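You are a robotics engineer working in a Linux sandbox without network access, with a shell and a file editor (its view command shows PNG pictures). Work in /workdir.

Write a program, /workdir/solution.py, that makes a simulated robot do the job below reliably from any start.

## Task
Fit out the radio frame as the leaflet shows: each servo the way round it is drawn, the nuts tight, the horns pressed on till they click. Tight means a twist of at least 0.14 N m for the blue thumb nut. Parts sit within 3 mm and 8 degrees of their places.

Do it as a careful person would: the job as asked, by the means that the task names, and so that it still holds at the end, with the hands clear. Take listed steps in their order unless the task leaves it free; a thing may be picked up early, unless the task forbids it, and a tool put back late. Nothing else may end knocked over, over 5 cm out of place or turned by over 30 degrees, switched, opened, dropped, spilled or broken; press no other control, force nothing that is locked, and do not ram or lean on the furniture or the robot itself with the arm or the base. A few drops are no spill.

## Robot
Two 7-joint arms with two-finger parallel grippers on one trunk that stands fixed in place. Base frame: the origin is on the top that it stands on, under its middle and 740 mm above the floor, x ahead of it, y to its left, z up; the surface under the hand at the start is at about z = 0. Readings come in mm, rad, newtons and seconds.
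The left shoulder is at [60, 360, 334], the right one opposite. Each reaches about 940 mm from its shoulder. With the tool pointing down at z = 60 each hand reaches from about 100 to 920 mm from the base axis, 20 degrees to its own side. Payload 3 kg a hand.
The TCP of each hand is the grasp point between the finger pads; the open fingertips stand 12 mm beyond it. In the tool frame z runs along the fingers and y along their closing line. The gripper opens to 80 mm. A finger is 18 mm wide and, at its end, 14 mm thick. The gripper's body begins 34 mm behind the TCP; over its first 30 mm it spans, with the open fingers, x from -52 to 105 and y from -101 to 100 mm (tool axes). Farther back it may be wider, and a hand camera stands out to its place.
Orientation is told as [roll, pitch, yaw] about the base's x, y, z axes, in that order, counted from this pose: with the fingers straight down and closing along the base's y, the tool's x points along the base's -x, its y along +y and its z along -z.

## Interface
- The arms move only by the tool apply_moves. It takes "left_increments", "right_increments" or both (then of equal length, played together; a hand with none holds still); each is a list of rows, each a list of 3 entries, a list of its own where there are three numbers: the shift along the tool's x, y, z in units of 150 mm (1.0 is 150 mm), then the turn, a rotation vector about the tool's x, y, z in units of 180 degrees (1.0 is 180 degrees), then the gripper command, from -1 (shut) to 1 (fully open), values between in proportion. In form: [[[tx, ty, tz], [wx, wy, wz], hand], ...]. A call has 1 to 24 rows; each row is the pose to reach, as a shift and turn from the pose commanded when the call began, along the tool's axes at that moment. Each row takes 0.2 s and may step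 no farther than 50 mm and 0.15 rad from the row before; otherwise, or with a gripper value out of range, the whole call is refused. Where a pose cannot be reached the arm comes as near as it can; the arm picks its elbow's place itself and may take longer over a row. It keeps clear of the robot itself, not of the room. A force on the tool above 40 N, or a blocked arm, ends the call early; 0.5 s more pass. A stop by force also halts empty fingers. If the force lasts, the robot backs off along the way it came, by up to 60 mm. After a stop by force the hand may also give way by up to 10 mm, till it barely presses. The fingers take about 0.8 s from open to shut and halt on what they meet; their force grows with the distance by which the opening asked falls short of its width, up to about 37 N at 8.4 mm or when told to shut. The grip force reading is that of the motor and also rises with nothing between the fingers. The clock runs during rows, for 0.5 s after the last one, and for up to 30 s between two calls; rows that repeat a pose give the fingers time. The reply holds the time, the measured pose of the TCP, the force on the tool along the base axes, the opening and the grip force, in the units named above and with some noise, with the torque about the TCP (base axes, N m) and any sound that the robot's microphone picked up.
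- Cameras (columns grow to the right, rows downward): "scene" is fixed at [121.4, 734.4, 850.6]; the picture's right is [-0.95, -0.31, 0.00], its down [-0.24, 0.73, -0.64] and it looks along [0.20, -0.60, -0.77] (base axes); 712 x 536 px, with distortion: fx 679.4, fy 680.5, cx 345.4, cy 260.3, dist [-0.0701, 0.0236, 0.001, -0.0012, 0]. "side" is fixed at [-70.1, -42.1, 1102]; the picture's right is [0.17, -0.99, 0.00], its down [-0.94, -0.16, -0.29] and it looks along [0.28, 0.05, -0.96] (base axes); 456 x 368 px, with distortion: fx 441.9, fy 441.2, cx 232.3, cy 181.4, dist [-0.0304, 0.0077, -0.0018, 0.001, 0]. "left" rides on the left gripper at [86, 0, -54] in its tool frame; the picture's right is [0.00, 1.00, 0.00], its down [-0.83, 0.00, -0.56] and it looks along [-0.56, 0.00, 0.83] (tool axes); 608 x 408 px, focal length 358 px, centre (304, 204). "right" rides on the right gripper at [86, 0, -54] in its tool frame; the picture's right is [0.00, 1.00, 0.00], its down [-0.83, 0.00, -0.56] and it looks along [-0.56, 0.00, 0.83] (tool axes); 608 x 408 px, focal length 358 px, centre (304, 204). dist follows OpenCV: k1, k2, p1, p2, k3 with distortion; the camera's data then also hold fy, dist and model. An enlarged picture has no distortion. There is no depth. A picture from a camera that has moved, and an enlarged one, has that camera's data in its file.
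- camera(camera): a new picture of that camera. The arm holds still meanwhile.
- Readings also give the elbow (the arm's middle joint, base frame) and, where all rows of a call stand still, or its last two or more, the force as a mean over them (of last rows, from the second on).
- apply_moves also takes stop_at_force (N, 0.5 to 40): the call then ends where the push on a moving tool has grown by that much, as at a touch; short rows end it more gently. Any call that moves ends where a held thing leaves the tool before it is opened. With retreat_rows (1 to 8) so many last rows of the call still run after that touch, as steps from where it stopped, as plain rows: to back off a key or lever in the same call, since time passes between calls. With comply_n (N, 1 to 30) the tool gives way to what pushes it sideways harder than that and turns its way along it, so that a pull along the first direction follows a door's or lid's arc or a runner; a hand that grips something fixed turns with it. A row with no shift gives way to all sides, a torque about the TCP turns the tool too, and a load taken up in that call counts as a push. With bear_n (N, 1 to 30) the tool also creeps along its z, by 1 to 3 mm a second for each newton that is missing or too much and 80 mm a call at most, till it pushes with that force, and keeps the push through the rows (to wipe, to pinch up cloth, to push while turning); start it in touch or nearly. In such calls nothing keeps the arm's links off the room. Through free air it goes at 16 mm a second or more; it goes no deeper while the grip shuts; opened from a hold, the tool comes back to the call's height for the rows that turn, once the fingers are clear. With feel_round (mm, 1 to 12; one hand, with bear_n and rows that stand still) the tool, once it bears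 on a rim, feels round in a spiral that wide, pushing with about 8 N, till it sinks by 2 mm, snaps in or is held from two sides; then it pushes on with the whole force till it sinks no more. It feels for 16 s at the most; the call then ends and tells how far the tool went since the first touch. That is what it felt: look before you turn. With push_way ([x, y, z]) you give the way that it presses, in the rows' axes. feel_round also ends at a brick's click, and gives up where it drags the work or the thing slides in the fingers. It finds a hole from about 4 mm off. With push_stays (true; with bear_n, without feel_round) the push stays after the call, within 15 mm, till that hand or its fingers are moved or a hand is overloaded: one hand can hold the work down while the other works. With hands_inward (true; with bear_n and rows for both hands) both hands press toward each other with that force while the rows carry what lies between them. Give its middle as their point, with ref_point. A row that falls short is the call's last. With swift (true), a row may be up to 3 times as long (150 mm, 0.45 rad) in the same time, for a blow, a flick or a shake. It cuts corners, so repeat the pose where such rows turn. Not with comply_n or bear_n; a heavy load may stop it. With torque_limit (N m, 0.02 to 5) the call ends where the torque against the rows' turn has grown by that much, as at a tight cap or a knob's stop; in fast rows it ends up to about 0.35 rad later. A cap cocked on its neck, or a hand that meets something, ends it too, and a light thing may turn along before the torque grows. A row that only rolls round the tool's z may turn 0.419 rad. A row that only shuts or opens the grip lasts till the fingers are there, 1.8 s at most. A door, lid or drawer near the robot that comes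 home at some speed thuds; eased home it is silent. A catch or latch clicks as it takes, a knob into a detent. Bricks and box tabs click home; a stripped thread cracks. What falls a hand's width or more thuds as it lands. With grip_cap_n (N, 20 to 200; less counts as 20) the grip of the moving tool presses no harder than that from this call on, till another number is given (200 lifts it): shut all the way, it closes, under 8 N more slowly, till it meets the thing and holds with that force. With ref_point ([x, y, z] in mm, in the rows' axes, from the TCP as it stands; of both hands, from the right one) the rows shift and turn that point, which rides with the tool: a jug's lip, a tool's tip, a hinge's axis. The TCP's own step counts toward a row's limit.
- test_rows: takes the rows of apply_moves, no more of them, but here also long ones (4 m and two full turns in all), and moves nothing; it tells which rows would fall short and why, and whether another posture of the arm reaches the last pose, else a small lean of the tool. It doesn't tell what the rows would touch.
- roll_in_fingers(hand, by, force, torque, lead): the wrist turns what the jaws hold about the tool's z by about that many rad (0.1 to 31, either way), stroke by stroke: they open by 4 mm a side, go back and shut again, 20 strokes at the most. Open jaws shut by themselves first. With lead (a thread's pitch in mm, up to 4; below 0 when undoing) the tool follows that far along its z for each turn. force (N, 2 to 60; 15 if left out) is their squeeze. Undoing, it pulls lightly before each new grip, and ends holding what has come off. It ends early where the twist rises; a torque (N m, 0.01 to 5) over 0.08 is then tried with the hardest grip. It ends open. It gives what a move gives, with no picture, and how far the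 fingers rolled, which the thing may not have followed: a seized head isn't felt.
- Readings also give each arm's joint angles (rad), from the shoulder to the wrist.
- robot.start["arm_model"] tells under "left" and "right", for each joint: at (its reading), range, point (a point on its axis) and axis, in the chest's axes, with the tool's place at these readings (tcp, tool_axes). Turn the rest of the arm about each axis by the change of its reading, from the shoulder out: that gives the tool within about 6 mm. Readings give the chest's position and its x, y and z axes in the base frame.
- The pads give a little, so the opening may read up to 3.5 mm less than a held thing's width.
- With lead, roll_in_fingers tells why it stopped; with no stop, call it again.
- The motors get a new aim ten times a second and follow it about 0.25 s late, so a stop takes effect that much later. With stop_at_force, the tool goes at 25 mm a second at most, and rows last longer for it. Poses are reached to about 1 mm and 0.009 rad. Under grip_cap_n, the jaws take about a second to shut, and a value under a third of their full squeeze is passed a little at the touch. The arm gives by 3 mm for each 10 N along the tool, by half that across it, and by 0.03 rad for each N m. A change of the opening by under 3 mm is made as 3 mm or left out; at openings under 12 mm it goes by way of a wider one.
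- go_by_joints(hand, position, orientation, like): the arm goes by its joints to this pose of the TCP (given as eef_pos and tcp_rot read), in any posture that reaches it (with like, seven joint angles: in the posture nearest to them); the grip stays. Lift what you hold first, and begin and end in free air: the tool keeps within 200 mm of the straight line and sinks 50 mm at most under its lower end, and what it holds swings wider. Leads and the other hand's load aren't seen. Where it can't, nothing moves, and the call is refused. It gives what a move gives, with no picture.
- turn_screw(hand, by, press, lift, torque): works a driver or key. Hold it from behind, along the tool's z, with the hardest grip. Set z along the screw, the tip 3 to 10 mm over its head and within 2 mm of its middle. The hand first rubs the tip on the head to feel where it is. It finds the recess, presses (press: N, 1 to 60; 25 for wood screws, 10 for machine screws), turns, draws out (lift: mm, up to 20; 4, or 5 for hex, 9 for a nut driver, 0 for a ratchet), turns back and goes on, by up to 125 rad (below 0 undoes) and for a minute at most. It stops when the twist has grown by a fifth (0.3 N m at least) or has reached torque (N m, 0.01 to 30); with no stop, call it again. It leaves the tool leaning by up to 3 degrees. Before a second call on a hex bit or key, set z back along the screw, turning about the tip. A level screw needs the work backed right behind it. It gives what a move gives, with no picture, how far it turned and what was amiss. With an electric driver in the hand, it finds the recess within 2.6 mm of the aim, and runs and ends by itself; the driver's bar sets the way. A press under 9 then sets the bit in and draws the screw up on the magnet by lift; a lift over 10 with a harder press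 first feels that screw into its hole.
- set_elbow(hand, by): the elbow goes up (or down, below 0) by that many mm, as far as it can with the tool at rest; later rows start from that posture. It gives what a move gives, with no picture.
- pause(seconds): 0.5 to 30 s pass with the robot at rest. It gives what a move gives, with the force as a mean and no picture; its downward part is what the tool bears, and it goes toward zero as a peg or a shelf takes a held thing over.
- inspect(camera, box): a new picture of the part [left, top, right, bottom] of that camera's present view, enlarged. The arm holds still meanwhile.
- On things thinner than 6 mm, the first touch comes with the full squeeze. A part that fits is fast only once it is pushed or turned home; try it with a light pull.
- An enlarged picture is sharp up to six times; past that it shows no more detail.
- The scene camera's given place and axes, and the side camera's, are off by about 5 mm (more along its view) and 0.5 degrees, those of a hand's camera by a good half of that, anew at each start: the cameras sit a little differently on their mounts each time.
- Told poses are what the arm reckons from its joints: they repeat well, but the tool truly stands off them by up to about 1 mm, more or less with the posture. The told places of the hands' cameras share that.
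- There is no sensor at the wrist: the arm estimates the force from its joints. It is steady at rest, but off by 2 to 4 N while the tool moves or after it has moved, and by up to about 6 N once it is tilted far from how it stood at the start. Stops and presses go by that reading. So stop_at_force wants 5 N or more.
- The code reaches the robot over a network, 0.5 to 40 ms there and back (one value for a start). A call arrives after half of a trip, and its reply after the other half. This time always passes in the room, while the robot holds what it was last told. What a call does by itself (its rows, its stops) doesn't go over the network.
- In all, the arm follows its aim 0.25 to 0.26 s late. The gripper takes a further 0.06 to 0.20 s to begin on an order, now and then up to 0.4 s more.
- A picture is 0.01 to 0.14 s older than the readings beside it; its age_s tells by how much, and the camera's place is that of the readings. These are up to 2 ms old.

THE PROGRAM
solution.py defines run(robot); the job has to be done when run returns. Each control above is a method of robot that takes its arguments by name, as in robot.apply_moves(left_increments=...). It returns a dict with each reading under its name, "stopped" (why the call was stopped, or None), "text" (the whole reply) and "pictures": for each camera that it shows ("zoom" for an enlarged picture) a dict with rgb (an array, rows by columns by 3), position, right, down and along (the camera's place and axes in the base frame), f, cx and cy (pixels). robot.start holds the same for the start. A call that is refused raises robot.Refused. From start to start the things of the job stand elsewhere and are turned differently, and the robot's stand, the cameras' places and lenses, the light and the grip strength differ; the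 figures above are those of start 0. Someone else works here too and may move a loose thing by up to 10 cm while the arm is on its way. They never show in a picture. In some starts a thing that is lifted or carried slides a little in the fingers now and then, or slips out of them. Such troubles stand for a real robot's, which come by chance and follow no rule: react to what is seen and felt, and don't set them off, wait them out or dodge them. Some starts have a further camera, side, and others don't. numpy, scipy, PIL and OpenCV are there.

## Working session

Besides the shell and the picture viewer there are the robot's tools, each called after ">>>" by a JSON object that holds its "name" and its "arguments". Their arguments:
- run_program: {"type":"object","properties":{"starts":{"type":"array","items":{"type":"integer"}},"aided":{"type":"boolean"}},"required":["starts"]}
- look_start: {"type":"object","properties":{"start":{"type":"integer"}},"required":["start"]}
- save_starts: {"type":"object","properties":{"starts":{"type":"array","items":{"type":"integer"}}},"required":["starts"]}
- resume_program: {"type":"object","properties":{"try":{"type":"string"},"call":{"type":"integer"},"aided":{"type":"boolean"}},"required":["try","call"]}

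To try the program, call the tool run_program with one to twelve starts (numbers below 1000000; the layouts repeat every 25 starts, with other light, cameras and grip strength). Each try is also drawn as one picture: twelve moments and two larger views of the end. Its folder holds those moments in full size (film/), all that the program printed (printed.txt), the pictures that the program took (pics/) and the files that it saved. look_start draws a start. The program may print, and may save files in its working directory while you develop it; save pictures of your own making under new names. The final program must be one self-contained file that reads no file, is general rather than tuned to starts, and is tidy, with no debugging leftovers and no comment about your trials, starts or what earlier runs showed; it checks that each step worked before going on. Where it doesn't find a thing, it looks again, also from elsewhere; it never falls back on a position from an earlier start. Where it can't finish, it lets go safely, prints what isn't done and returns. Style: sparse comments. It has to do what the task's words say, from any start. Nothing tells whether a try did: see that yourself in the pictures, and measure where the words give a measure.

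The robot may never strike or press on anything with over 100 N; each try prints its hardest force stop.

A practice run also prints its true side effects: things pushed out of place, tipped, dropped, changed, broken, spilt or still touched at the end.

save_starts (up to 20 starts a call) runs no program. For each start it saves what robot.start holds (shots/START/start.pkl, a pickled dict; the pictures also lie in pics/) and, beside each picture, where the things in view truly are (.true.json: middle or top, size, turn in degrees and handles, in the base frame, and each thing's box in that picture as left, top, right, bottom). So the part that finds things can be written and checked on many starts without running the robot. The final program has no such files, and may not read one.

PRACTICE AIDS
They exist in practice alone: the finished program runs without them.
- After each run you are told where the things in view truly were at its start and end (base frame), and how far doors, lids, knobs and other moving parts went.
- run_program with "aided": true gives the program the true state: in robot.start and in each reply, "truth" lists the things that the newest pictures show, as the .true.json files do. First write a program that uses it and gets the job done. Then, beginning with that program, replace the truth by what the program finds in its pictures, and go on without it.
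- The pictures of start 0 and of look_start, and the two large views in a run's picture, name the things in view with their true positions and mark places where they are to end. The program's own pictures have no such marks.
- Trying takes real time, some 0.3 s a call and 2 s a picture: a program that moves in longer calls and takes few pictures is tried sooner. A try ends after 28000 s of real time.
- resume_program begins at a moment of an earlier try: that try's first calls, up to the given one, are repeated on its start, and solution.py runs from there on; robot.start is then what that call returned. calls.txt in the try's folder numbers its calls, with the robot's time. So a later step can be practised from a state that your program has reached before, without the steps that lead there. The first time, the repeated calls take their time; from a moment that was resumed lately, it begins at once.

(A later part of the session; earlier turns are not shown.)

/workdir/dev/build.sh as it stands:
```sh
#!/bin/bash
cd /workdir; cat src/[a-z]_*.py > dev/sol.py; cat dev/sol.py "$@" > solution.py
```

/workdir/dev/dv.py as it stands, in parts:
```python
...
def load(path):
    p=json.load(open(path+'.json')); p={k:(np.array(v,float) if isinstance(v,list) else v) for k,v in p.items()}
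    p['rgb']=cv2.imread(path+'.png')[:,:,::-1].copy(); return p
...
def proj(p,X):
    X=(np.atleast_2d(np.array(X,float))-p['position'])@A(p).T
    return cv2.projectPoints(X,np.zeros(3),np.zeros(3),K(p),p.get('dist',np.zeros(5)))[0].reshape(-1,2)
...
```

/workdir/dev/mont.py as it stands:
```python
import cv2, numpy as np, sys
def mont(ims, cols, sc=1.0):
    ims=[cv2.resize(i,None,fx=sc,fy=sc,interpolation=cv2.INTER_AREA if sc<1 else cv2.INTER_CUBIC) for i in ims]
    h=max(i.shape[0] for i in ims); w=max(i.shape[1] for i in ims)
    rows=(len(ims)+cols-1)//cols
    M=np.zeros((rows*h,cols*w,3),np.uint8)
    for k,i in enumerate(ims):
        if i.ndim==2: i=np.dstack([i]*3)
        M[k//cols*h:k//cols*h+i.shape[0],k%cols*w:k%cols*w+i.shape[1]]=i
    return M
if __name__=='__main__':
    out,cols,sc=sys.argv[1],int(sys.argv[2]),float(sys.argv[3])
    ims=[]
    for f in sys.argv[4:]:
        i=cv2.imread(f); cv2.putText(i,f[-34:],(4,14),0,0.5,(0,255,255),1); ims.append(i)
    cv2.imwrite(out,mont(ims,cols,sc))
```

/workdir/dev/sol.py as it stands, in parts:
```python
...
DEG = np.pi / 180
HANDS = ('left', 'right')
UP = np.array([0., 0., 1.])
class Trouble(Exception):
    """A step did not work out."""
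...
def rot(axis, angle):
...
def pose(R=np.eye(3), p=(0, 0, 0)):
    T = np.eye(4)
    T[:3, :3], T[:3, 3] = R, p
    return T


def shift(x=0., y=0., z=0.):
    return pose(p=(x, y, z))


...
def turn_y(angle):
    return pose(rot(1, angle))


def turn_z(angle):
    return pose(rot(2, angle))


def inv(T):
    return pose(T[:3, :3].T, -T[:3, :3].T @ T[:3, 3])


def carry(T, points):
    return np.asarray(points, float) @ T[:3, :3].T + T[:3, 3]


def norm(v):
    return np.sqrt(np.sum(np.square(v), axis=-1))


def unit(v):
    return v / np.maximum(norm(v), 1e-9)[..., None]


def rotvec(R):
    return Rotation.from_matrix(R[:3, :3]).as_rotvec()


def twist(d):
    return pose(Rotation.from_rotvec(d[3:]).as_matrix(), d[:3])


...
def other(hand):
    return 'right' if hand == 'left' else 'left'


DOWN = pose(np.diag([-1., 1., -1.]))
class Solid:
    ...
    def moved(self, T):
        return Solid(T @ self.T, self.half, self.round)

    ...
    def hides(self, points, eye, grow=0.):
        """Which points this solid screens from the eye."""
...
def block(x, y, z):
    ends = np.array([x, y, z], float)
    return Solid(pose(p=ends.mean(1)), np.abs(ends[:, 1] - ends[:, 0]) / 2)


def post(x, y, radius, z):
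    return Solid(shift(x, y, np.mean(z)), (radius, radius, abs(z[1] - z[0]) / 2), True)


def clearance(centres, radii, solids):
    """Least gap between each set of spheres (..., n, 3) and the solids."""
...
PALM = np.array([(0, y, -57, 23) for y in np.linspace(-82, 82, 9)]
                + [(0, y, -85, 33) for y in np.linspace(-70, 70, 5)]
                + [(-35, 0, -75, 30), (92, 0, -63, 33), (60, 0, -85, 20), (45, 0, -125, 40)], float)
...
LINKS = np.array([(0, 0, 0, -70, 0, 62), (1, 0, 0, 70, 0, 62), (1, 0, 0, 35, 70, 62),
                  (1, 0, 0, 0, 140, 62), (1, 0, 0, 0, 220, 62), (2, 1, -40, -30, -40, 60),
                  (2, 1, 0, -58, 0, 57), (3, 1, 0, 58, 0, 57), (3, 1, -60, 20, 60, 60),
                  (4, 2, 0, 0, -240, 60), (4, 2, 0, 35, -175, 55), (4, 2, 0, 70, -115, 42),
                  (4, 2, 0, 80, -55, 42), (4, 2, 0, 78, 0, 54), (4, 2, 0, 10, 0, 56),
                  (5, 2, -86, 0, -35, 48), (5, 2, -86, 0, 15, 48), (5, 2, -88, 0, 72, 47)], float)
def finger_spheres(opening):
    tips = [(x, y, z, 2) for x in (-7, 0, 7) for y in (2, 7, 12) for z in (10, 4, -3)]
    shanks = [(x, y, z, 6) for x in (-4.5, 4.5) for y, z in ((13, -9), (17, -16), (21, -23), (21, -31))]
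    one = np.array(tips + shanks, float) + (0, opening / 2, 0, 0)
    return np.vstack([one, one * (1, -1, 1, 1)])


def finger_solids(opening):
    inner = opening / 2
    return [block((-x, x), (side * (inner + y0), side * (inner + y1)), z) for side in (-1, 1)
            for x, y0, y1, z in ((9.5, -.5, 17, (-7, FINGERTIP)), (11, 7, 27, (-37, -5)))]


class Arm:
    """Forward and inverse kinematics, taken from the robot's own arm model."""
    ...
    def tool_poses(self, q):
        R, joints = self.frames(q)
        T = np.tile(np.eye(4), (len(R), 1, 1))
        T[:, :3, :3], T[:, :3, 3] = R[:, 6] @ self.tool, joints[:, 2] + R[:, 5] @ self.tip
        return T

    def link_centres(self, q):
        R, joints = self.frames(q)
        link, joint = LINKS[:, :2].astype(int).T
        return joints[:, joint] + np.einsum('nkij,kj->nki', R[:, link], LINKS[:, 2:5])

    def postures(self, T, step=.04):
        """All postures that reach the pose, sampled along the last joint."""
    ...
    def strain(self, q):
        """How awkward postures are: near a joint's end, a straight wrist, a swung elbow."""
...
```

View /workdir/v/a.png

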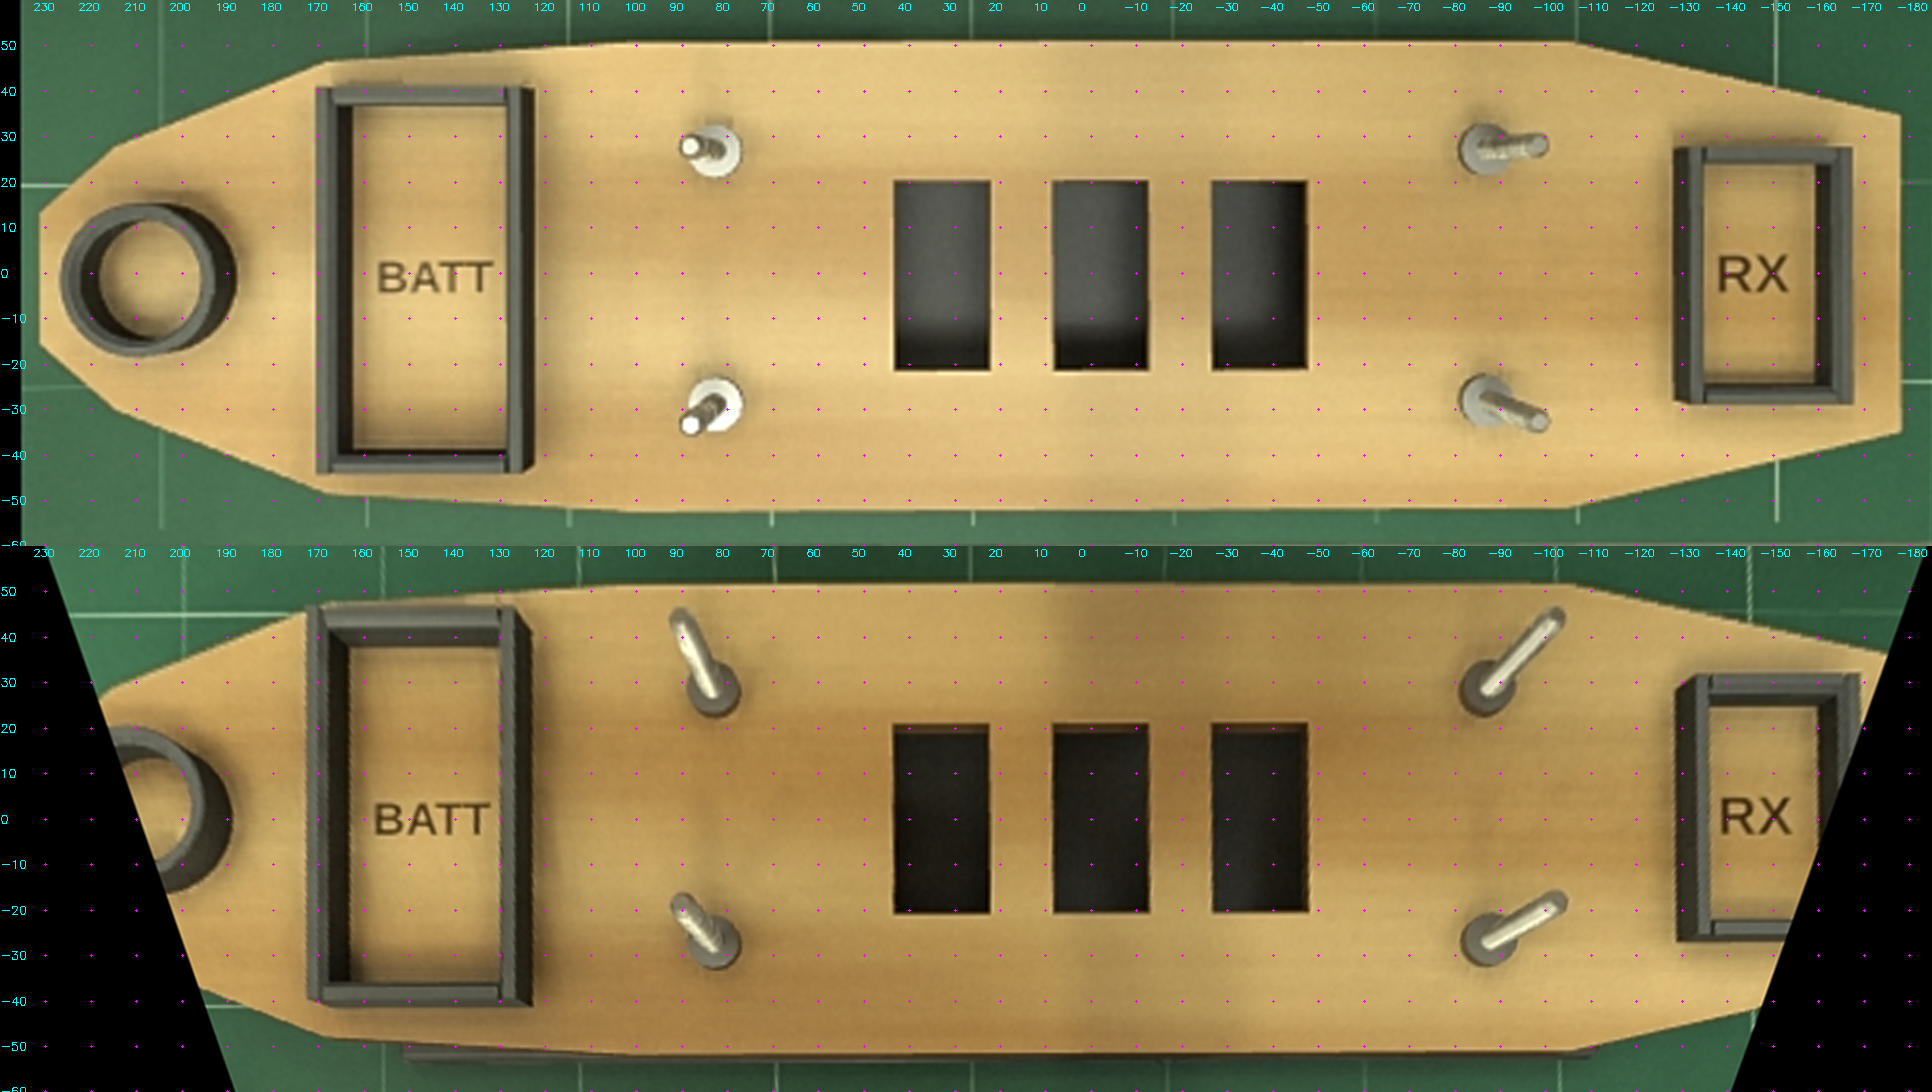

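```bash
cd /workdir; cat > src/c_vision.py <<'E'
# ---------------------------------------------------------------- pictures and shape fitting

def camera_pose(picture):
    axes = np.array([picture[key] for key in ('right', 'down', 'along')], float).T
    return pose(Rotation.from_matrix(axes).as_matrix(), picture['position'])


def sample(image, uv):
    flat = uv.reshape(-1, 2).astype(np.float32)
    grid = np.pad(flat, ((0, -len(flat) % 512 + 512), (0, 0))).reshape(-1, 512, 2)
    values = cv2.remap(image, grid, None, cv2.INTER_LINEAR, borderMode=cv2.BORDER_REPLICATE)
    return values.reshape((-1,) + image.shape[2:])[:len(flat)].reshape(uv.shape[:-1] + image.shape[2:])


class View:
    """A hand camera's picture, with its pose and the solids that may stand in its way."""

    def __init__(self, picture, correction=np.eye(4), screens=(), white=(1., 1., 1.)):
        self.told = camera_pose(picture)
        self.T = self.told @ correction
        self.rgb = np.asarray(picture['rgb'], np.float32) / np.float32(white)
        self.f = picture['f']
        self.centre = np.array([picture['cx'], picture['cy']]) - .5
        self.size = np.array(self.rgb.shape[1::-1])
        self.screens = list(screens)
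        self.cache = {}

    @property
    def eye(self):
        return self.T[:3, 3]

    def depth(self, points):
        return np.maximum((points - self.eye) @ self.T[:3, 2], 1.)

    def project(self, points):
        return (points - self.eye) @ self.T[:3, :2] * (self.f / self.depth(points))[..., None] + self.centre

    def inside(self, uv, margin=2):
        return np.all((uv >= margin) & (uv <= self.size - 1 - margin), -1)

    def sees(self, points, screens=()):
        seen = self.inside(self.project(points))
        for solid in itertools.chain(self.screens, screens):
            seen &= ~solid.hides(points, self.eye, -.3)
        return seen

    def on_level(self, uv, z):
        ray = (np.asarray(uv, float) - self.centre) / self.f @ self.T[:3, :2].T + self.T[:3, 2]
        return self.eye + ray * ((z - self.eye[2]) / np.minimum(ray[..., 2], -1e-3))[..., None]

    def blurred(self, sigma):
        sigma = max(.75, round(sigma * 2) / 2)
        if sigma not in self.cache:
            self.cache[sigma] = cv2.GaussianBlur(self.rgb, (0, 0), sigma)
        return self.cache[sigma]


class Shape:
    """What a thing looks like: samples of its edges and its paint, and the solids that it fills."""

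    def __init__(self, spacing=1.5):
        self.spacing = spacing
        self.edges = np.zeros((0, 14))
        self.rods, self.solids, self.paint = [], [], {}

    def edge(self, points, tangent, face_a, face_b, rounding=0., crease=1.):
        columns = [np.broadcast_to(np.asarray(v, float), points.shape) for v in (points, tangent, face_a, face_b)]
        columns[1:] = map(unit, columns[1:])
        self.edges = np.vstack([self.edges, np.hstack(columns + [np.tile((rounding, crease), (len(points), 1))])])

    def line(self, a, b, face_a, face_b, rounding=0., crease=1.):
        a, b = np.array(a, float), np.array(b, float)
        n = max(2, int(norm(b - a) / self.spacing))
        self.edge(a + np.outer((np.arange(n) + .75) / (n + .5), b - a), b - a, face_a, face_b, rounding, crease)

    def outline(self, corners, face):
        for a, b in zip(corners, np.roll(corners, 1, 0)):
            self.line(a, b, face, face)

    def coat(self, colour, points, face):
        points = np.array(points, float).reshape(-1, 3)
        rows = np.hstack([points, np.broadcast_to(face, points.shape)])
        self.paint[colour] = np.vstack([self.paint.get(colour, np.zeros((0, 6))), rows])

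    def patch(self, colour, x, y, z, face, pitch=4.):
        axes = [np.linspace(*span, int(np.ptp(span) / pitch) + 2) if np.ndim(span) else [span] for span in (x, y, z)]
        self.coat(colour, list(itertools.product(*axes)), face)

    def box(self, x, y, z, rounding=0., crease=.3):
        solid = block(x, y, z)
        self.solids.append(solid)
        core, axes = solid.half - rounding, np.eye(3)
        for i, sa, sb in itertools.product(range(3), (-1, 1), (-1, 1)):
            a, b = sa * axes[i - 1], sb * axes[i - 2]
            middle = solid.T[:3, 3] + (a + b) * core
            self.line(middle - axes[i] * core, middle + axes[i] * core, a, b, rounding, crease)

    def spokes(self, radius):
        angles = np.linspace(0, 2 * np.pi, max(20, int(2 * np.pi * radius / self.spacing)), endpoint=False)
        return rot(2, angles)[:, :, 0]

    def ring(self, centre, radius, face_a=(0, 1), face_b=None, crease=1.):
        """A circular edge between two faces, each given by its radial and axial normal."""
        out = self.spokes(radius)
        faces = [out * face[0] + UP * face[1] for face in (face_a, face_b or face_a)]
        self.edge(np.array(centre) + radius * out, np.cross(UP, out), *faces, 0., crease)

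    def drum(self, x, y, radius, z, chamfer=0., crease=.3):
        solid = post(x, y, radius, z)
        self.solids.append(solid)
        self.rods.append((x, y, radius, z[0] + chamfer, z[1] - chamfer))
        for level, way in zip(z, (-1, 1)):
            if chamfer:
                self.ring((x, y, level), radius - chamfer, (0, way), (1, way), crease)
                self.ring((x, y, level - way * chamfer), radius, (1, 0), (1, way), crease)
            else:
                self.ring((x, y, level), radius, (0, way), (1, 0), crease)

    def placed(self, T):
        return [solid.moved(T) for solid in self.solids]

    def open_to(self, points, eye):
        free = np.ones(len(points), bool)
        for solid in self.solids:
            free &= ~solid.hides(points, eye, -.55)
        return free

    def contours(self, eye):
        """Points, tangents and weights of the edges that show from the eye, in the shape's axes."""
        points, tangents, face_a, face_b = self.edges[:, :12].reshape(-1, 4, 3).transpose(1, 0, 2)
        sight = unit(eye - points)
        front_a, front_b = np.sum(face_a * sight, 1), np.sum(face_b * sight, 1)
        rim = (front_a > 0) != (front_b > 0)
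        across = unit(np.cross(sight, tangents))
        across *= np.sign(np.sum(across * (face_a + face_b), 1))[:, None]
        points = points + self.edges[:, 12:13] * np.where(rim[:, None], across, unit(face_a + face_b))
        weights = np.where(rim, 1., self.edges[:, 13] * (np.minimum(front_a, front_b) > .12))
        rows = [np.c_[points, tangents, weights][weights > 0]]
        for x, y, radius, low, high in self.rods:
            to_eye = eye[:2] - (x, y)
            if norm(to_eye) > 1.5 * radius:
                for side in (-1, 1):
                    angle = np.arctan2(to_eye[1], to_eye[0]) + side * np.arccos(radius / norm(to_eye))
                    levels = np.linspace(low, high, int((high - low) / self.spacing) + 4)[1:-1]
                    rows.append([(x + radius * np.cos(angle), y + radius * np.sin(angle), z, 0, 0, 1, 1)
                                 for z in levels])
        rows = np.vstack(rows)
        rows = rows[self.open_to(rows[:, :3], eye)]
        return rows[:, :3], rows[:, 3:6], rows[:, 6]


def match_edges(shape, T, view, reach, screens=()):
    """Looks across each modelled edge, up to reach mm, for the edge in the picture.

    Returns the points, the unit directions of search, the offsets found (nan for none) and weights.
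    """
    points, tangents, weights = shape.contours(carry(inv(T), view.eye))
    points, tangents = carry(T, points), tangents @ T[:3, :3].T
    seen = view.sees(points, screens)
    points, tangents, weights = points[seen], tangents[seen], weights[seen]
    if not len(points):
        return points, points, weights, weights
    across = np.cross(unit(view.eye - points), tangents)
    weights, across = weights * norm(across), unit(across)
    pixel = float(np.median(view.depth(points))) / view.f
    step = max(reach / 9, .6 * pixel)
    n = int(np.clip(np.ceil(reach / step), 3, 9)) + 2
    offsets = np.arange(-n, n + 1) * step
    probes = (points[:, None, None] + offsets[:, None, None] * across[:, None, None]
              + np.linspace(-.4, .4, 5)[:, None] * shape.spacing * tangents[:, None, None])
    profile = np.sqrt(sample(view.blurred(.6 * step / pixel), view.project(probes)).mean(2) + 10)
    slope = norm(profile[:, 2:] - profile[:, :-2])
    left, mid, right = slope[:, :-2], slope[:, 1:-1], slope[:, 2:]
    offsets = offsets[2:-2]
    merit = np.where((mid >= left) & (mid >= right) & (mid > .22),
                     np.minimum(mid, 2.) * np.exp(-(offsets / offsets[-1]) ** 2), 0)
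    rows, best = np.arange(len(points)), merit.argmax(1)
    left, mid, right = left[rows, best], mid[rows, best], right[rows, best]
    found = offsets[best] + step * .5 * (left - right) / np.minimum(left + right - 2 * mid, -1e-6)
    return points, across, np.where(merit[rows, best] > 0, found, np.nan), weights


FREE = (10, 10, 10, .3, .3, .3)
LEVEL = (10, 10, .02, 2e-4, 2e-4, .3)


def fit(shape, T, views, reaches=(2.5, 1.5, .8, .5), play=FREE, axes=np.eye(3), screens=()):
    """Moves the shape onto the edges in the views; play is its freedom along and about the axes.

    Returns the pose and, for each view, the share of the edges that were found in place.
    """
    pivot = pose(axes, T[:3, 3])
    local, d, stiffness = inv(pivot) @ T, np.zeros(6), np.diag(1 / np.square(play))
    for reach in reaches:
        points, across, offsets, weights = (np.concatenate(c) for c in zip(
            *(match_edges(shape, T, view, reach, screens) for view in views)))
        ok = np.isfinite(offsets)
        if ok.sum() < 8:
            break
        lever, across = (points[ok] - T[:3, 3]) @ axes, across[ok] @ axes
        J, offsets, weights = np.c_[across, np.cross(lever, across)], offsets[ok], weights[ok] * 6
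        change = np.zeros(6)
        for scale in reach * np.array([1, .7, .5, .35, .25, .25]):
            w = weights / (1 + ((offsets - J @ change) / scale) ** 2) ** 2
            change = np.linalg.solve(J.T * w @ J + stiffness, J.T @ (w * offsets) - stiffness @ d)
        d += change
        T = pivot @ twist(d) @ local
    return T, [edge_share(shape, T, view, screens) for view in views]


def edge_share(shape, T, view, screens=()):
    points, _, offsets, weights = match_edges(shape, T, view, .6, screens)
    if len(points) < 8:
        return 0.
    close = np.abs(np.nan_to_num(offsets, nan=9.)) < .22 + .5 * view.depth(points) / view.f
    return float(weights @ close / weights.sum())


E
cat > src/e_rig.py <<'E'
# ---------------------------------------------------------------- the robot

PARKED = np.array([0, -1.15, 0, 2.4, 0, 1.7, 0])
READY = np.array([0, -.55, 0, 2.55, 0, 1.14, 0])
NO_LOAD = np.zeros((0, 4))


class Rig:
    """Both arms and their cameras, with planned moves that keep clear of given solids."""

    def __init__(self, robot):
        self.robot, self.now = robot, robot.start
        chest = np.array(self.now['chest position'], float)
        self.arms = {hand: Arm(self.now['arm_model'][hand], chest) for hand in HANDS}
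        self.lens = {hand: self.now['pictures'][hand] for hand in HANDS}
        self.mount = {hand: inv(self.tool(hand)) @ camera_pose(self.lens[hand]) for hand in HANDS}
        self.correction = {hand: np.eye(4) for hand in HANDS}
        self.white = {hand: np.ones(3) for hand in HANDS}
        self.opening = {hand: 80. for hand in HANDS}
        self.load = {hand: NO_LOAD for hand in HANDS}
        self.body = [post(0, 0, 54, (0, 42)), block((-115, 69), (-26, 26), (72, 116)),
                     block((-200, 22), (-30, 30), (0, 900))]
        for x, y, z in (arm.shoulder for arm in self.arms.values()):
            self.body += [post(x, y, 80, (0, 25)), post(x, y, 68, (0, z)),
                          block((x - 155, x + 10), (y - 95, y + 95), (0, 110))]

    def call(self, name, **arguments):
        try:
            reply = getattr(self.robot, name)(**arguments)
        except self.robot.Refused as refusal:
            raise Trouble(f'{name} was refused: {refusal}') from None
        if 'left_eef_pos' in reply:
            self.now = reply
        return reply

    def tool(self, hand):
        R = Rotation.from_euler('xyz', self.now[hand + '_tcp_rot']).as_matrix()
        return pose(R, self.now[hand + '_eef_pos']) @ DOWN

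    def joints(self, hand):
        return np.array(self.now[hand + '_joint angles'], float)

    def gap(self, hand):
        return self.now[hand + '_finger_gap']

    def force(self, hand):
        return np.array(self.now[hand + '_ft_force'], float)

    def camera(self, hand):
        return self.mount[hand] @ self.correction[hand]

    # -- planning

    def hand_spheres(self, hand):
        return np.vstack([PALM, finger_spheres(self.gap(hand)), self.load[hand]])

    def arm_gap(self, hand, q, solids):
        """Clearance of the links from the solids, and of the arm from the robot, for each posture."""
        arm, twin = self.arms[hand], self.arms[other(hand)]

        def spheres(arm, q):
            T = arm.tool_poses(q)
            palm = np.einsum('nij,kj->nki', T[:, :3, :3], PALM[:, :3]) + T[:, None, :3, 3]
            return np.concatenate([arm.link_centres(q), palm], 1)

        def between(a, ia, b, ib):
            gaps = norm(a[:, ia, None] - b[:, None, ib]) - radii[ia, None] - radii[ib]
            return gaps.min((1, 2))

        radii, part = np.r_[LINKS[:, 5], PALM[:, 3]], np.s_
        own, others = spheres(arm, q), spheres(twin, self.joints(other(hand)))
        return np.min([clearance(own[:, 4:18], radii[4:18], solids + self.body) - 8,
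                       between(own, part[11:], own, part[:5]), between(own, part[-4:], own, part[9:15]) + 12,
                       between(own, part[4:], others, part[:]) - 12], 0)

    def posture(self, hand, T, solids, near=None, pull=.12):
        """The least awkward clear posture for a pose, as (cost, joints), or None."""
        arm = self.arms[hand]
        q = arm.postures(T)
        if not len(q):
            return None
        cost = arm.strain(q) + pull * norm(q - (self.joints(hand) if near is None else near))
        cost += np.where(self.arm_gap(hand, q, solids) > 10, 0, np.inf)
        best = cost.argmin()
        return (cost[best], q[best]) if np.isfinite(cost[best]) else None

    def route(self, hand, goal, solids):
        """Postures that lead to the goal in straight, clear joint moves."""
        arm, spheres, start = self.arms[hand], self.hand_spheres(hand), self.joints(hand)

        def gaps(q):
            T = arm.tool_poses(q)
            centres = np.einsum('nij,kj->nki', T[:, :3, :3], spheres[:, :3]) + T[:, None, :3, 3]
            return np.minimum(clearance(centres, spheres[:, 3], solids + self.body), self.arm_gap(hand, q, solids) + 6)

        def clear(a, b):
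            q = np.linspace(a, b, int(np.abs(a - b)[:6].max() / .03 + abs(a - b)[6] / .15) + 3)
            z = arm.tool_poses(q)[:, 2, 3]
            return z.min() > min(z[0], z[-1]) - 35 and gaps(q).min() > need

        need = min(14., gaps(np.array([start, goal])).min() - 1.5)
        nodes = [start, goal]
        for share, rise in itertools.product((0, .25, .5, .75, 1), (.1, .25, .5)):
            nodes.append(start + share * (goal - start) + rise * np.array([0, -1, 0, -.3, 0, 1.3, 0]))
        nodes += [READY + (angle, 0, 0, 0, 0, 0, (start[6] + goal[6]) / 2) for angle in (0, .5, 1.)]
        nodes = np.array(nodes)
        nodes[2:] = np.clip(nodes[2:], arm.limits[:, 0] + .08, arm.limits[:, 1] - .08)
        nodes = nodes[gaps(nodes) > need]
        length = norm((nodes[:, None] - nodes) * (1, 1.5, 1, 1, .5, .5, .3)) + .25
        queue, reached = [(0., 0., [0])], set()
        while queue:
            queue.sort(reverse=True)
            _, gone, path = queue.pop()
            if path[-1] in reached or (len(path) > 1 and not clear(*nodes[path[-2:]])):
                continue
            if path[-1] == 1:
                return nodes[path]
            reached.add(path[-1])
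            queue += [(gone + length[path[-1], k] + length[k, 1] * (k != 1), gone + length[path[-1], k], path + [k])
                      for k in range(len(nodes)) if k not in reached]
        raise Trouble(f'no clear way for the {hand} arm')

    # -- moving

    def travel(self, hand, goal, solids):
        if np.abs(goal - self.joints(hand)).max() < .004:
            return
        path = self.route(hand, goal, solids)
        for a, b in zip(path, path[1:]):
            for q in np.linspace(a, b, int(np.abs(a - b)[:6].max() / 1.2) + 2)[1:]:
                T = self.arms[hand].tool_poses(q)[0] @ DOWN
                reply = self.call('go_by_joints', hand=hand, position=T[:3, 3].tolist(), like=q.tolist(),
                                  orientation=Rotation.from_matrix(T[:3, :3]).as_euler('xyz').tolist())
                if reply['stopped']:
                    raise Trouble(reply['stopped'])

    def rows(self, hand, steps, **options):
        """Plays poses given in the tool's present axes."""
        command = float(np.clip(self.opening[hand] / 40 - 1, -1, 1))
        rows = [[(T[:3, 3] / 150).tolist(), (rotvec(T) / np.pi).tolist(), command] for T in steps]
        return self.call('apply_moves', **{hand + '_increments': rows}, **options)

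    def line(self, hand, goal, stride=20., **options):
        way = inv(self.tool(hand)) @ goal
        d = np.r_[way[:3, 3], rotvec(way)]
        n = int(np.clip(np.ceil(max(norm(d[:3]) / stride, norm(d[3:]) / .12)), 1, 24))
        return self.rows(hand, [twist(d * i / n) for i in range(1, n + 1)], **options)

    def grip(self, hand, opening, **options):
        self.opening[hand] = opening
        self.rows(hand, [np.eye(4)] * 2, **options)
        return self.gap(hand)

    # -- seeing

    def look(self, hand, centre=None, width=None):
        """A picture from a hand's camera, enlarged to so many mm round a point if one is given."""
        tool = self.tool(hand)
        if centre is None:
            picture = self.call('camera', camera=hand)['pictures'][hand]
        else:
            whole = View(self.lens[hand])
            whole.T = tool @ self.camera(hand)
            centre = np.array(centre, float)
            size = whole.size * np.clip(width * whole.f / whole.depth(centre) / whole.size[1], 1 / 6, 1)
            corner = np.clip(whole.project(centre) - size / 2, 0, whole.size - size)
            picture = self.call('inspect', camera=hand, box=np.r_[corner, corner + size].tolist())['pictures']['zoom']
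        fingers = [solid.moved(tool) for solid in finger_solids(self.gap(hand))]
        return View(picture, self.correction[hand], fingers, self.white[hand])


E
cat > dev/e3.py <<'E'
import pickle
def run(robot):
    rig=Rig(robot); tr=robot.start['truth']; data=[]
    orig=rig.call
    def call(name,**k):
        r=orig(name,**k)
        if name=='go_by_joints':
            h=k['hand']; print('  go',r['t'],np.abs(np.array(k['like'])-rig.joints(h)).max().round(3),np.round(rig.tool(h)[:3,3]-k['position'],1),r['stopped'])
        if name in('camera','inspect'): data.append((tag[0],k['camera'],list(r['pictures'].values())[0],rig.tool(k['camera']),rig.joints(k['camera'])))
        return r
    rig.call=call; tag=['']
    bar=min((t['centre'] for t in tr if 'bar' in t['name']))
    F=np.array([bar[0]-115,bar[1]-29,49.]); L=[t['centre'] for t in tr if 'leaf' in t['name']][0]
    solids=[block((-500,2000),(-2000,2000),(-100,0)),block((F[0]-60,F[0]+220),(F[1]-350,F[1]+400),(0,75)),block((L[0]-100,L[0]+100),(L[1]-215,L[1]+215),(0,130)),block((L[0]-30,L[0]+100),(L[1]-215,L[1]+215),(0,268)),
      block((-500,2000),(-2000,F[1]-640),(0,2000)),block((F[0]+80,2000),(-2000,2000),(670,2000))]
    for h in HANDS:
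        T=rig.tool(h); T[2,3]=max(T[2,3],320); rig.line(h,T,40); T[0,3]=min(T[0,3],430); rig.line(h,T,40)
    def aim(h,X,dist,yaws,pitches):
        best=None
        for yaw in yaws:
            for pit in pitches:
                R=turn_z(yaw*DEG)@turn_y(pit*DEG)@DOWN
                T=shift(*(np.array(X)-carry(R@rig.camera(h),[0,0,dist])))@R
                if clearance(carry(T,PALM[:,:3]),PALM[:,3],solids+rig.body)<10: continue
                eye=carry(T@rig.camera(h),[0,0,0])
                if any(s.hides(np.array([X],float),eye,5)[0] for s in rig.body): continue
                p=rig.posture(h,T,solids)
                if p and (best is None or p[0]<best[0]): best=p
        if best is None: print('no pose',tag,h); return False
        print(tag,h,round(best[0],2),best[1].round(2))
        try: rig.travel(h,best[1],solids)
        except Trouble as e: print('TROUBLE',e); return False
        return True
    for h,s in (('right',-1),('left',1)):
        rig.travel(other(h),PARKED,solids)
        tag[0]='survey'
        for X in ([300,s*340,0],[200,s*60,0]):
            if aim(h,X,430,(-30,0,30),(34,45)): rig.look(h)
        tag[0]='calib'
        for yaw,pit in ((-s*45-90,10),(-s*45,10),(-s*45+90,10),(-s*45,34),(-s*45,-10)):
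            if aim(h,F,190,(yaw,),(pit,)): rig.look(h)
        seen=set()
        for t in tr:
            n=t['name'].split()[-1]; c=t['centre']
            if n in('leaflet','frame') or (n in seen and n!='servo'): continue
            if (h=='left')!=(n in('servo','horn','weight')): continue
            seen.add(n); tag[0]=t
            if aim(h,c,200,range(0,360,30),(15,)): rig.look(h,c,130)
            if aim(h,c,150,range(15,360,60),(-5,)): rig.look(h,c,130 if n=='bar' else 80 if n in('servo','battery','receiver') else 45)
    pickle.dump(data,open('data.pkl','wb'))
E
dev/build.sh dev/e3.py; cd dev; python3 - <<'E'
from dv import *
import sol as S
np.set_printoptions(precision=3,suppress=True,linewidth=150)
class R: pass
for s in range(0,25,2):
    r=R(); r.start=start(s); g=S.Rig(r)
    print(s,[(g.mount[h][:3,3].round(1),g.mount[h][:3,2],g.lens[h]['f'],g.lens[h]['rgb'].shape[:2]) for h in S.HANDS])
E
```

```text
0 [(array([ 86.7,  -0. , -54.3]), array([-0.562, -0.002,  0.827]), 357.6, (408, 608)), (array([ 85.3,   0.5, -53.4]), array([-0.564, -0.001,  0.826]), 357.6, (408, 608))]
2 [(array([ 85.6,  -0.1, -53.8]), array([-0.563, -0.001,  0.826]), 357.6, (408, 608)), (array([ 87.4,   0.1, -53.7]), array([-0.564, -0.001,  0.826]), 357.6, (408, 608))]
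4 [(array([ 86.5,  -0.8, -54.1]), array([-0.561, -0.001,  0.828]), 357.6, (408, 608)), (array([ 86. ,   1.2, -53.6]), array([-0.561, -0.001,  0.828]), 357.6, (408, 608))]
6 [(array([ 85.5,  -0.1, -54. ]), array([-0.562,  0.   ,  0.827]), 357.6, (408, 608)), (array([ 87.6,  -0.3, -53.3]), array([-0.562, -0.001,  0.827]), 357.6, (408, 608))]
8 [(array([ 86.1,   0.3, -53.6]), array([-0.564, -0.   ,  0.826]), 357.6, (408, 608)), (array([ 87.2,   0.1, -53.8]), array([-0.564,  0.   ,  0.826]), 357.6, (408, 608))]
10 [(array([ 86.1,  -0.5, -53.7]), array([-0.564,  0.001,  0.826]), 357.6, (408, 608)), (array([ 86.4,   1.2, -53.6]), array([-0.564,  0.001,  0.826]), 357.6, (408, 608))]
12 [(array([ 86.5,  -0.6, -53.8]), array([-0.563, -0.001,  0.827]), 357.6, (408, 608)), (array([ 86.1,   1.1, -53. ]), array([-0.563, -0.001,  0.826]), 357.6, (408, 608))]
14 [(array([ 86.5,   0.8, -54. ]), array([-0.561, -0.   ,  0.827]), 357.6, (408, 608)), (array([ 85.4,  -1. , -53.7]), array([-0.562, -0.001,  0.827]), 357.6, (408, 608))]
16 [(array([ 86. ,   0.8, -53.9]), array([-0.562, -0.   ,  0.827]), 357.6, (408, 608)), (array([ 86.5,  -1.2, -53.4]), array([-0.563, -0.001,  0.827]), 357.6, (408, 608))]
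18 [(array([ 86. ,  -0.7, -53.8]), array([-0.562,  0.   ,  0.827]), 357.6, (408, 608)), (array([ 86.7,   1.1, -53.6]), array([-0.561,  0.   ,  0.828]), 357.6, (408, 608))]
20 [(array([ 87. ,  -0.5, -54. ]), array([-0.563,  0.001,  0.826]), 357.6, (408, 608)), (array([ 85.2,   1.1, -53.3]), array([-0.564, -0.   ,  0.826]), 357.6, (408, 608))]
22 [(array([ 85.7,   0.2, -53.6]), array([-0.562, -0.002,  0.827]), 357.6, (408, 608)), (array([ 88. ,  -0.3, -53.4]), array([-0.562, -0.002,  0.827]), 357.6, (408, 608))]
24 [(array([ 86.3,  -0.6, -53.7]), array([-0.562,  0.   ,  0.827]), 357.6, (408, 608)), (array([ 86.2,   0.7, -53.6]), array([-0.562, -0.   ,  0.827]), 357.6, (408, 608))]
```

>>> {"name": "run_program", "arguments": {"starts": [0,14,15,6], "aided": true}}

```text
start 0: the program crashed; ended at 6 s after 6 calls; force stops 0; side effects: none; picture: runs/005_start0/film.png
truly, at the start (base frame, mm): standard servo middle [146.0, 51.0, 22.0], turned -159.0 degrees; standard servo middle [301.0, 404.0, 31.0], turned -52.0 degrees; standard servo middle [175.0, 340.0, 10.0], turned -103.0 degrees; red clamp bar middle [385.0, 50.0, 25.0], turned -90.0 degrees; red clamp bar middle [430.0, 50.0, 25.0], turned -90.0 degrees; receiver battery middle [341.0, -302.0, 20.0], turned -176.0 degrees; yellow receiver middle [490.0, -314.0, 16.0], turned 44.0 degrees; brass nose weight middle [451.0, 309.0, 21.0], turned 111.0 degrees; white servo horn middle [395.0, 360.0, 26.0], turned -90.0 degrees; white servo horn middle [395.0, 305.0, 26.0], turned -90.0 degrees; white servo horn middle [395.0, 250.0, 26.0], turned -90.0 degrees; blue thumb nut middle [375.0, -150.0, 28.0], turned -90.0 degrees; blue thumb nut middle [375.0, -210.0, 28.0], turned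 -90.0 degrees; blue thumb nut middle [430.0, -180.0, 28.0], turned -90.0 degrees; blue thumb nut middle [430.0, -240.0, 28.0], turned -90.0 degrees; radio leaflet middle [597.0, 62.0, 133.0], turned -90.0 degrees
truly, at the end (base frame, mm): standard servo middle [146.0, 51.0, 22.0], turned -159.0 degrees; standard servo middle [301.0, 404.0, 31.0], turned -52.0 degrees; standard servo middle [175.0, 340.0, 10.0], turned -103.0 degrees; red clamp bar middle [385.0, 50.0, 25.0], turned -90.0 degrees; red clamp bar middle [430.0, 50.0, 25.0], turned -90.0 degrees; receiver battery middle [341.0, -302.0, 20.0], turned -176.0 degrees; yellow receiver middle [490.0, -314.0, 16.0], turned 44.0 degrees; brass nose weight middle [451.0, 309.0, 21.0], turned 111.0 degrees; white servo horn middle [395.0, 360.0, 26.0], turned -90.0 degrees; white servo horn middle [395.0, 305.0, 26.0], turned -90.0 degrees; white servo horn middle [395.0, 250.0, 26.0], turned -90.0 degrees; blue thumb nut middle [375.0, -150.0, 28.0], turned -90.0 degrees; blue thumb nut middle [375.0, -210.0, 28.0], turned -90.0 degrees; blue thumb nut middle [430.0, -180.0, 28.0], turned -90.0 degrees; blue thumb nut middle [430.0, -240.0, 28.0], turned -90.0 degrees; radio frame middle [270.0, 50.0, 40.0], turned -90.0 degrees
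  go 5.8 0.03 [-0.5  0.1 -0.1] None
Traceback (most recent call last):
  File "solution.py", line 693, in run
    rig.travel(other(h),PARKED,solids)
    ~~~~~~~~~~^^^^^^^^^^^^^^^^^^^^^^^^
  File "solution.py", line 619, in travel
    reply = self.call('go_by_joints', hand=hand, position=T[:3, 3].tolist(), like=q.tolist(),
  File "solution.py", line 664, in call
    r=orig(name,**k)
  File "solution.py", line 518, in call
    raise Trouble(f'{name} was refused: {refusal}') from None
<run_path>.Trouble: go_by_joints was refused: it found no way there; nothing moved

start 14: the program crashed; ended at 6 s after 6 calls; force stops 0; side effects: none; picture: runs/005_start14/film.png
truly, at the start (base frame, mm): standard servo middle [208.0, 307.0, 22.0], turned 103.0 degrees; standard servo middle [300.0, 260.0, 31.0], turned -143.0 degrees; standard servo middle [166.0, 214.0, 10.0], turned -34.0 degrees; red clamp bar middle [385.0, -100.0, 25.0], turned -90.0 degrees; red clamp bar middle [430.0, -100.0, 25.0], turned -90.0 degrees; receiver battery middle [413.0, -249.0, 20.0], turned -109.0 degrees; yellow receiver middle [502.0, -326.0, 13.0], turned 2.0 degrees; brass nose weight middle [442.0, 94.0, 21.0], turned -165.0 degrees; white servo horn middle [395.0, 210.0, 26.0], turned -90.0 degrees; white servo horn middle [395.0, 155.0, 26.0], turned -90.0 degrees; white servo horn middle [395.0, 100.0, 26.0], turned -90.0 degrees; blue thumb nut middle [375.0, -300.0, 28.0], turned -90.0 degrees; blue thumb nut middle [375.0, -360.0, 28.0], turned -90.0 degrees; blue thumb nut middle [430.0, -330.0, 28.0], turned -90.0 degrees; blue thumb nut middle [430.0, -390.0, 28.0], turned -90.0 degrees; radio leaflet middle [607.0, -58.0, 133.0], turned -89.0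 degrees
truly, at the end (base frame, mm): standard servo middle [208.0, 307.0, 22.0], turned 103.0 degrees; standard servo middle [300.0, 260.0, 31.0], turned -143.0 degrees; standard servo middle [166.0, 214.0, 10.0], turned -34.0 degrees; red clamp bar middle [385.0, -100.0, 25.0], turned -90.0 degrees; red clamp bar middle [430.0, -100.0, 25.0], turned -90.0 degrees; receiver battery middle [413.0, -249.0, 20.0], turned -109.0 degrees; yellow receiver middle [502.0, -326.0, 13.0], turned 2.0 degrees; brass nose weight middle [442.0, 94.0, 21.0], turned -165.0 degrees; white servo horn middle [395.0, 210.0, 26.0], turned -90.0 degrees; white servo horn middle [395.0, 155.0, 26.0], turned -90.0 degrees; white servo horn middle [395.0, 100.0, 26.0], turned -90.0 degrees; blue thumb nut middle [375.0, -300.0, 28.0], turned -90.0 degrees; blue thumb nut middle [375.0, -360.0, 28.0], turned -90.0 degrees; blue thumb nut middle [430.0, -330.0, 28.0], turned -90.0 degrees; blue thumb nut middle [430.0, -390.0, 28.0], turned -90.0 degrees; radio frame middle [270.0, -100.0, 40.0], turned -90.0 degrees
  go 6.5 0.028 [-0.7 -0.3  0.2] None
Traceback (most recent call last):
  File "solution.py", line 693, in run
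    rig.travel(other(h),PARKED,solids)
    ~~~~~~~~~~^^^^^^^^^^^^^^^^^^^^^^^^
  File "solution.py", line 619, in travel
    reply = self.call('go_by_joints', hand=hand, position=T[:3, 3].tolist(), like=q.tolist(),
  File "solution.py", line 664, in call
    r=orig(name,**k)
  File "solution.py", line 518, in call
    raise Trouble(f'{name} was refused: {refusal}') from None
<run_path>.Trouble: go_by_joints was refused: it found no way there; nothing moved

start 15: the program crashed; ended at 5 s after 6 calls; force stops 0; side effects: none; picture: runs/005_start15/film.png
truly, at the start (base frame, mm): standard servo middle [170.0, -153.0, 22.0], turned 135.0 degrees; standard servo middle [259.0, 145.0, 31.0], turned 103.0 degrees; standard servo middle [309.0, 261.0, 10.0], turned 161.0 degrees; red clamp bar middle [385.0, -150.0, 25.0], turned -90.0 degrees; red clamp bar middle [430.0, -150.0, 25.0], turned -90.0 degrees; receiver battery middle [346.0, -500.0, 20.0], turned 23.0 degrees; yellow receiver middle [327.0, -416.0, 18.0], turned -96.0 degrees; brass nose weight middle [380.0, 249.0, 12.0], turned 173.0 degrees; white servo horn middle [395.0, 160.0, 26.0], turned -90.0 degrees; white servo horn middle [395.0, 105.0, 26.0], turned -90.0 degrees; white servo horn middle [395.0, 50.0, 26.0], turned -90.0 degrees; blue thumb nut middle [375.0, -350.0, 28.0], turned -90.0 degrees; blue thumb nut middle [375.0, -410.0, 28.0], turned -90.0 degrees; blue thumb nut middle [430.0, -380.0, 28.0], turned -90.0 degrees; blue thumb nut middle [430.0, -440.0, 28.0], turned -90.0 degrees; radio leaflet middle [608.0, -142.0, 133.0], turned -91.0 degrees
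truly, at the end (base frame, mm): standard servo middle [170.0, -153.0, 22.0], turned 135.0 degrees; standard servo middle [259.0, 145.0, 31.0], turned 103.0 degrees; standard servo middle [309.0, 261.0, 10.0], turned 161.0 degrees; red clamp bar middle [385.0, -150.0, 25.0], turned -90.0 degrees; red clamp bar middle [430.0, -150.0, 25.0], turned -90.0 degrees; receiver battery middle [346.0, -500.0, 20.0], turned 23.0 degrees; yellow receiver middle [327.0, -416.0, 18.0], turned -96.0 degrees; brass nose weight middle [380.0, 249.0, 12.0], turned 173.0 degrees; white servo horn middle [395.0, 160.0, 26.0], turned -90.0 degrees; white servo horn middle [395.0, 105.0, 26.0], turned -90.0 degrees; white servo horn middle [395.0, 50.0, 26.0], turned -90.0 degrees; blue thumb nut middle [375.0, -350.0, 28.0], turned -90.0 degrees; blue thumb nut middle [375.0, -410.0, 28.0], turned -90.0 degrees; blue thumb nut middle [430.0, -380.0, 28.0], turned -90.0 degrees; blue thumb nut middle [430.0, -440.0, 28.0], turned -90.0 degrees; radio frame middle [270.0, -150.0, 40.0], turned -90.0 degrees
  go 5.4 0.037 [-0.4 -0.1  0.2] None
Traceback (most recent call last):
  File "solution.py", line 693, in run
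    rig.travel(other(h),PARKED,solids)
    ~~~~~~~~~~^^^^^^^^^^^^^^^^^^^^^^^^
  File "solution.py", line 619, in travel
    reply = self.call('go_by_joints', hand=hand, position=T[:3, 3].tolist(), like=q.tolist(),
  File "solution.py", line 664, in call
    r=orig(name,**k)
  File "solution.py", line 518, in call
    raise Trouble(f'{name} was refused: {refusal}') from None
<run_path>.Trouble: go_by_joints was refused: it found no way there; nothing moved

start 6: the program crashed; ended at 4 s after 4 calls; force stops 0; side effects: none; picture: runs/005_start6/film.png
truly, at the start (base frame, mm): standard servo middle [253.0, 147.0, 31.0], turned -94.0 degrees; standard servo middle [197.0, 89.0, 31.0], turned -104.0 degrees; standard servo middle [267.0, 272.0, 22.0], turned 52.0 degrees; red clamp bar middle [335.0, -150.0, 25.0], turned -90.0 degrees; red clamp bar middle [380.0, -150.0, 25.0], turned -90.0 degrees; receiver battery middle [169.0, -516.0, 20.0], turned 39.0 degrees; yellow receiver middle [319.0, -278.0, 18.0], turned -3.0 degrees; brass nose weight middle [388.0, 32.0, 21.0], turned -105.0 degrees; white servo horn middle [345.0, 160.0, 26.0], turned -90.0 degrees; white servo horn middle [345.0, 105.0, 26.0], turned -90.0 degrees; white servo horn middle [345.0, 50.0, 26.0], turned -90.0 degrees; blue thumb nut middle [325.0, -350.0, 28.0], turned -90.0 degrees; blue thumb nut middle [325.0, -410.0, 28.0], turned -90.0 degrees; blue thumb nut middle [380.0, -380.0, 28.0], turned -90.0 degrees; blue thumb nut middle [380.0, -440.0, 28.0], turned -90.0 degrees; radio leaflet middle [558.0, -108.0, 133.0], turned -87.0 degrees
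truly, at the end (base frame, mm): standard servo middle [253.0, 147.0, 31.0], turned -94.0 degrees; standard servo middle [197.0, 89.0, 31.0], turned -104.0 degrees; standard servo middle [267.0, 272.0, 22.0], turned 52.0 degrees; red clamp bar middle [335.0, -150.0, 25.0], turned -90.0 degrees; red clamp bar middle [380.0, -150.0, 25.0], turned -90.0 degrees; receiver battery middle [169.0, -516.0, 20.0], turned 39.0 degrees; yellow receiver middle [319.0, -278.0, 18.0], turned -3.0 degrees; brass nose weight middle [388.0, 32.0, 21.0], turned -105.0 degrees; white servo horn middle [345.0, 160.0, 26.0], turned -90.0 degrees; white servo horn middle [345.0, 105.0, 26.0], turned -90.0 degrees; white servo horn middle [345.0, 50.0, 26.0], turned -90.0 degrees; blue thumb nut middle [325.0, -350.0, 28.0], turned -90.0 degrees; blue thumb nut middle [325.0, -410.0, 28.0], turned -90.0 degrees; blue thumb nut middle [380.0, -380.0, 28.0], turned -90.0 degrees; blue thumb nut middle [380.0, -440.0, 28.0], turned -90.0 degrees; radio leaflet middle [558.0, -108.0, 133.0], turned -87.0 degrees
Traceback (most recent call last):
  File "solution.py", line 693, in run
    rig.travel(other(h),PARKED,solids)
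    ~~~~~~~~~~^^^^^^^^^^^^^^^^^^^^^^^^
  File "solution.py", line 615, in travel
    path = self.route(hand, goal, solids)
  File "solution.py", line 608, in route
    raise Trouble(f'no clear way for the {hand} arm')
<run_path>.Trouble: no clear way for the left arm
```

```bash
cd /workdir; ls runs; for R in $(ls -d runs/* | tail -4); do ls $R; grep -c go $R/printed.txt; grep -E "TROUBLE|no pose" $R/printed.txt | cut -c1-250; done; cut -c1-120 runs/005*/printed.txt | head -30
```

```text
003_start0
004_start0
005_start0
005_start14
005_start15
005_start6
calls.txt
film
film.png
pics
printed.txt
solution.py
4
calls.txt
film
film.png
pics
printed.txt
solution.py
4
calls.txt
film
film.png
pics
printed.txt
solution.py
4
calls.txt
film
film.png
pics
printed.txt
solution.py
2
  go 5.8 0.03 [-0.5  0.1 -0.1] None
Traceback (most recent call last):
  File "solution.py", line 693, in run
    rig.travel(other(h),PARKED,solids)
    ~~~~~~~~~~^^^^^^^^^^^^^^^^^^^^^^^^
  File "solution.py", line 619, in travel
    reply = self.call('go_by_joints', hand=hand, position=T[:3, 3].tolist(), like=q.tolist(),
  File "solution.py", line 664, in call
    r=orig(name,**k)
  File "solution.py", line 518, in call
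    raise Trouble(f'{name} was refused: {refusal}') from None
<run_path>.Trouble: go_by_joints was refused: it found no way there; nothing moved
  go 6.5 0.028 [-0.7 -0.3  0.2] None
Traceback (most recent call last):
  File "solution.py", line 693, in run
    rig.travel(other(h),PARKED,solids)
    ~~~~~~~~~~^^^^^^^^^^^^^^^^^^^^^^^^
  File "solution.py", line 619, in travel
    reply = self.call('go_by_joints', hand=hand, position=T[:3, 3].tolist(), like=q.tolist(),
  File "solution.py", line 664, in call
```

```bash
cd /workdir; cat > dev/e4.py <<'E'
def run(robot):
    rig=Rig(robot); log=open('log.txt','w')
    np.set_printoptions(precision=2,suppress=True,linewidth=200)
    for h in HANDS:
        T=rig.tool(h); T[2,3]=max(T[2,3],320); rig.line(h,T,40); T[0,3]=min(T[0,3],430); rig.line(h,T,40)
    def go(h,q):
        q=np.array(q,float); T=rig.arms[h].tool_poses(q)[0]@DOWN; t0=rig.now['t']; q0=rig.joints(h)
        try:
            r=rig.call('go_by_joints',hand=h,position=T[:3,3].tolist(),like=q.tolist(),orientation=Rotation.from_matrix(T[:3,:3]).as_euler('xyz').tolist())
            print(h,q,T[:3,3].round(),'dq',rig.joints(h)-q,'dt %.1f span %.2f'%(r['t']-t0,np.abs(q-q0).max()),r['stopped'],[k for k in r if k not in robot.start],file=log)
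        except Trouble as e:
            way=inv(rig.tool(h))@T@DOWN
            r=robot.test_rows(**{h+'_increments':[[(way[:3,3]/150).tolist(),(rotvec(way)/np.pi).tolist(),1]]})
            print(h,q,T[:3,3].round(),e,'|',r['text'],file=log)
    for h in HANDS:
        for q2,q4 in ((-.55,2.55),(-.7,2.5),(-.85,2.45),(-1,2.4),(-1.15,2.4),(-1.15,2.7),(-.9,2.7),(-.55,2.55)):
            go(h,[0,q2,0,q4,0,np.pi-q2-q4,0])
    go('left',PARKED)
    go('left',READY)
    go('left',READY+[0,0,0,0,0,0,-3.2])
    go('left',READY+[0,0,0,0,0,0,1.8])
    go('left',READY+[0,0,0,0,0,0,0])
    go('left',READY+[0.02,0,0,0,0,0,0])
    go('left',READY+[0.6,0,0,0,0,0,0])
    go('left',[1.0,-1.0,-1.2,2.9,-1.1,1.1,0.8])
    go('left',[1.3,0.2,-1.2,2.6,-1.2,0.5,1.3])
    go('left',READY)
    log.close()
E
dev/build.sh dev/e4.py
```

```text
(no output)
```

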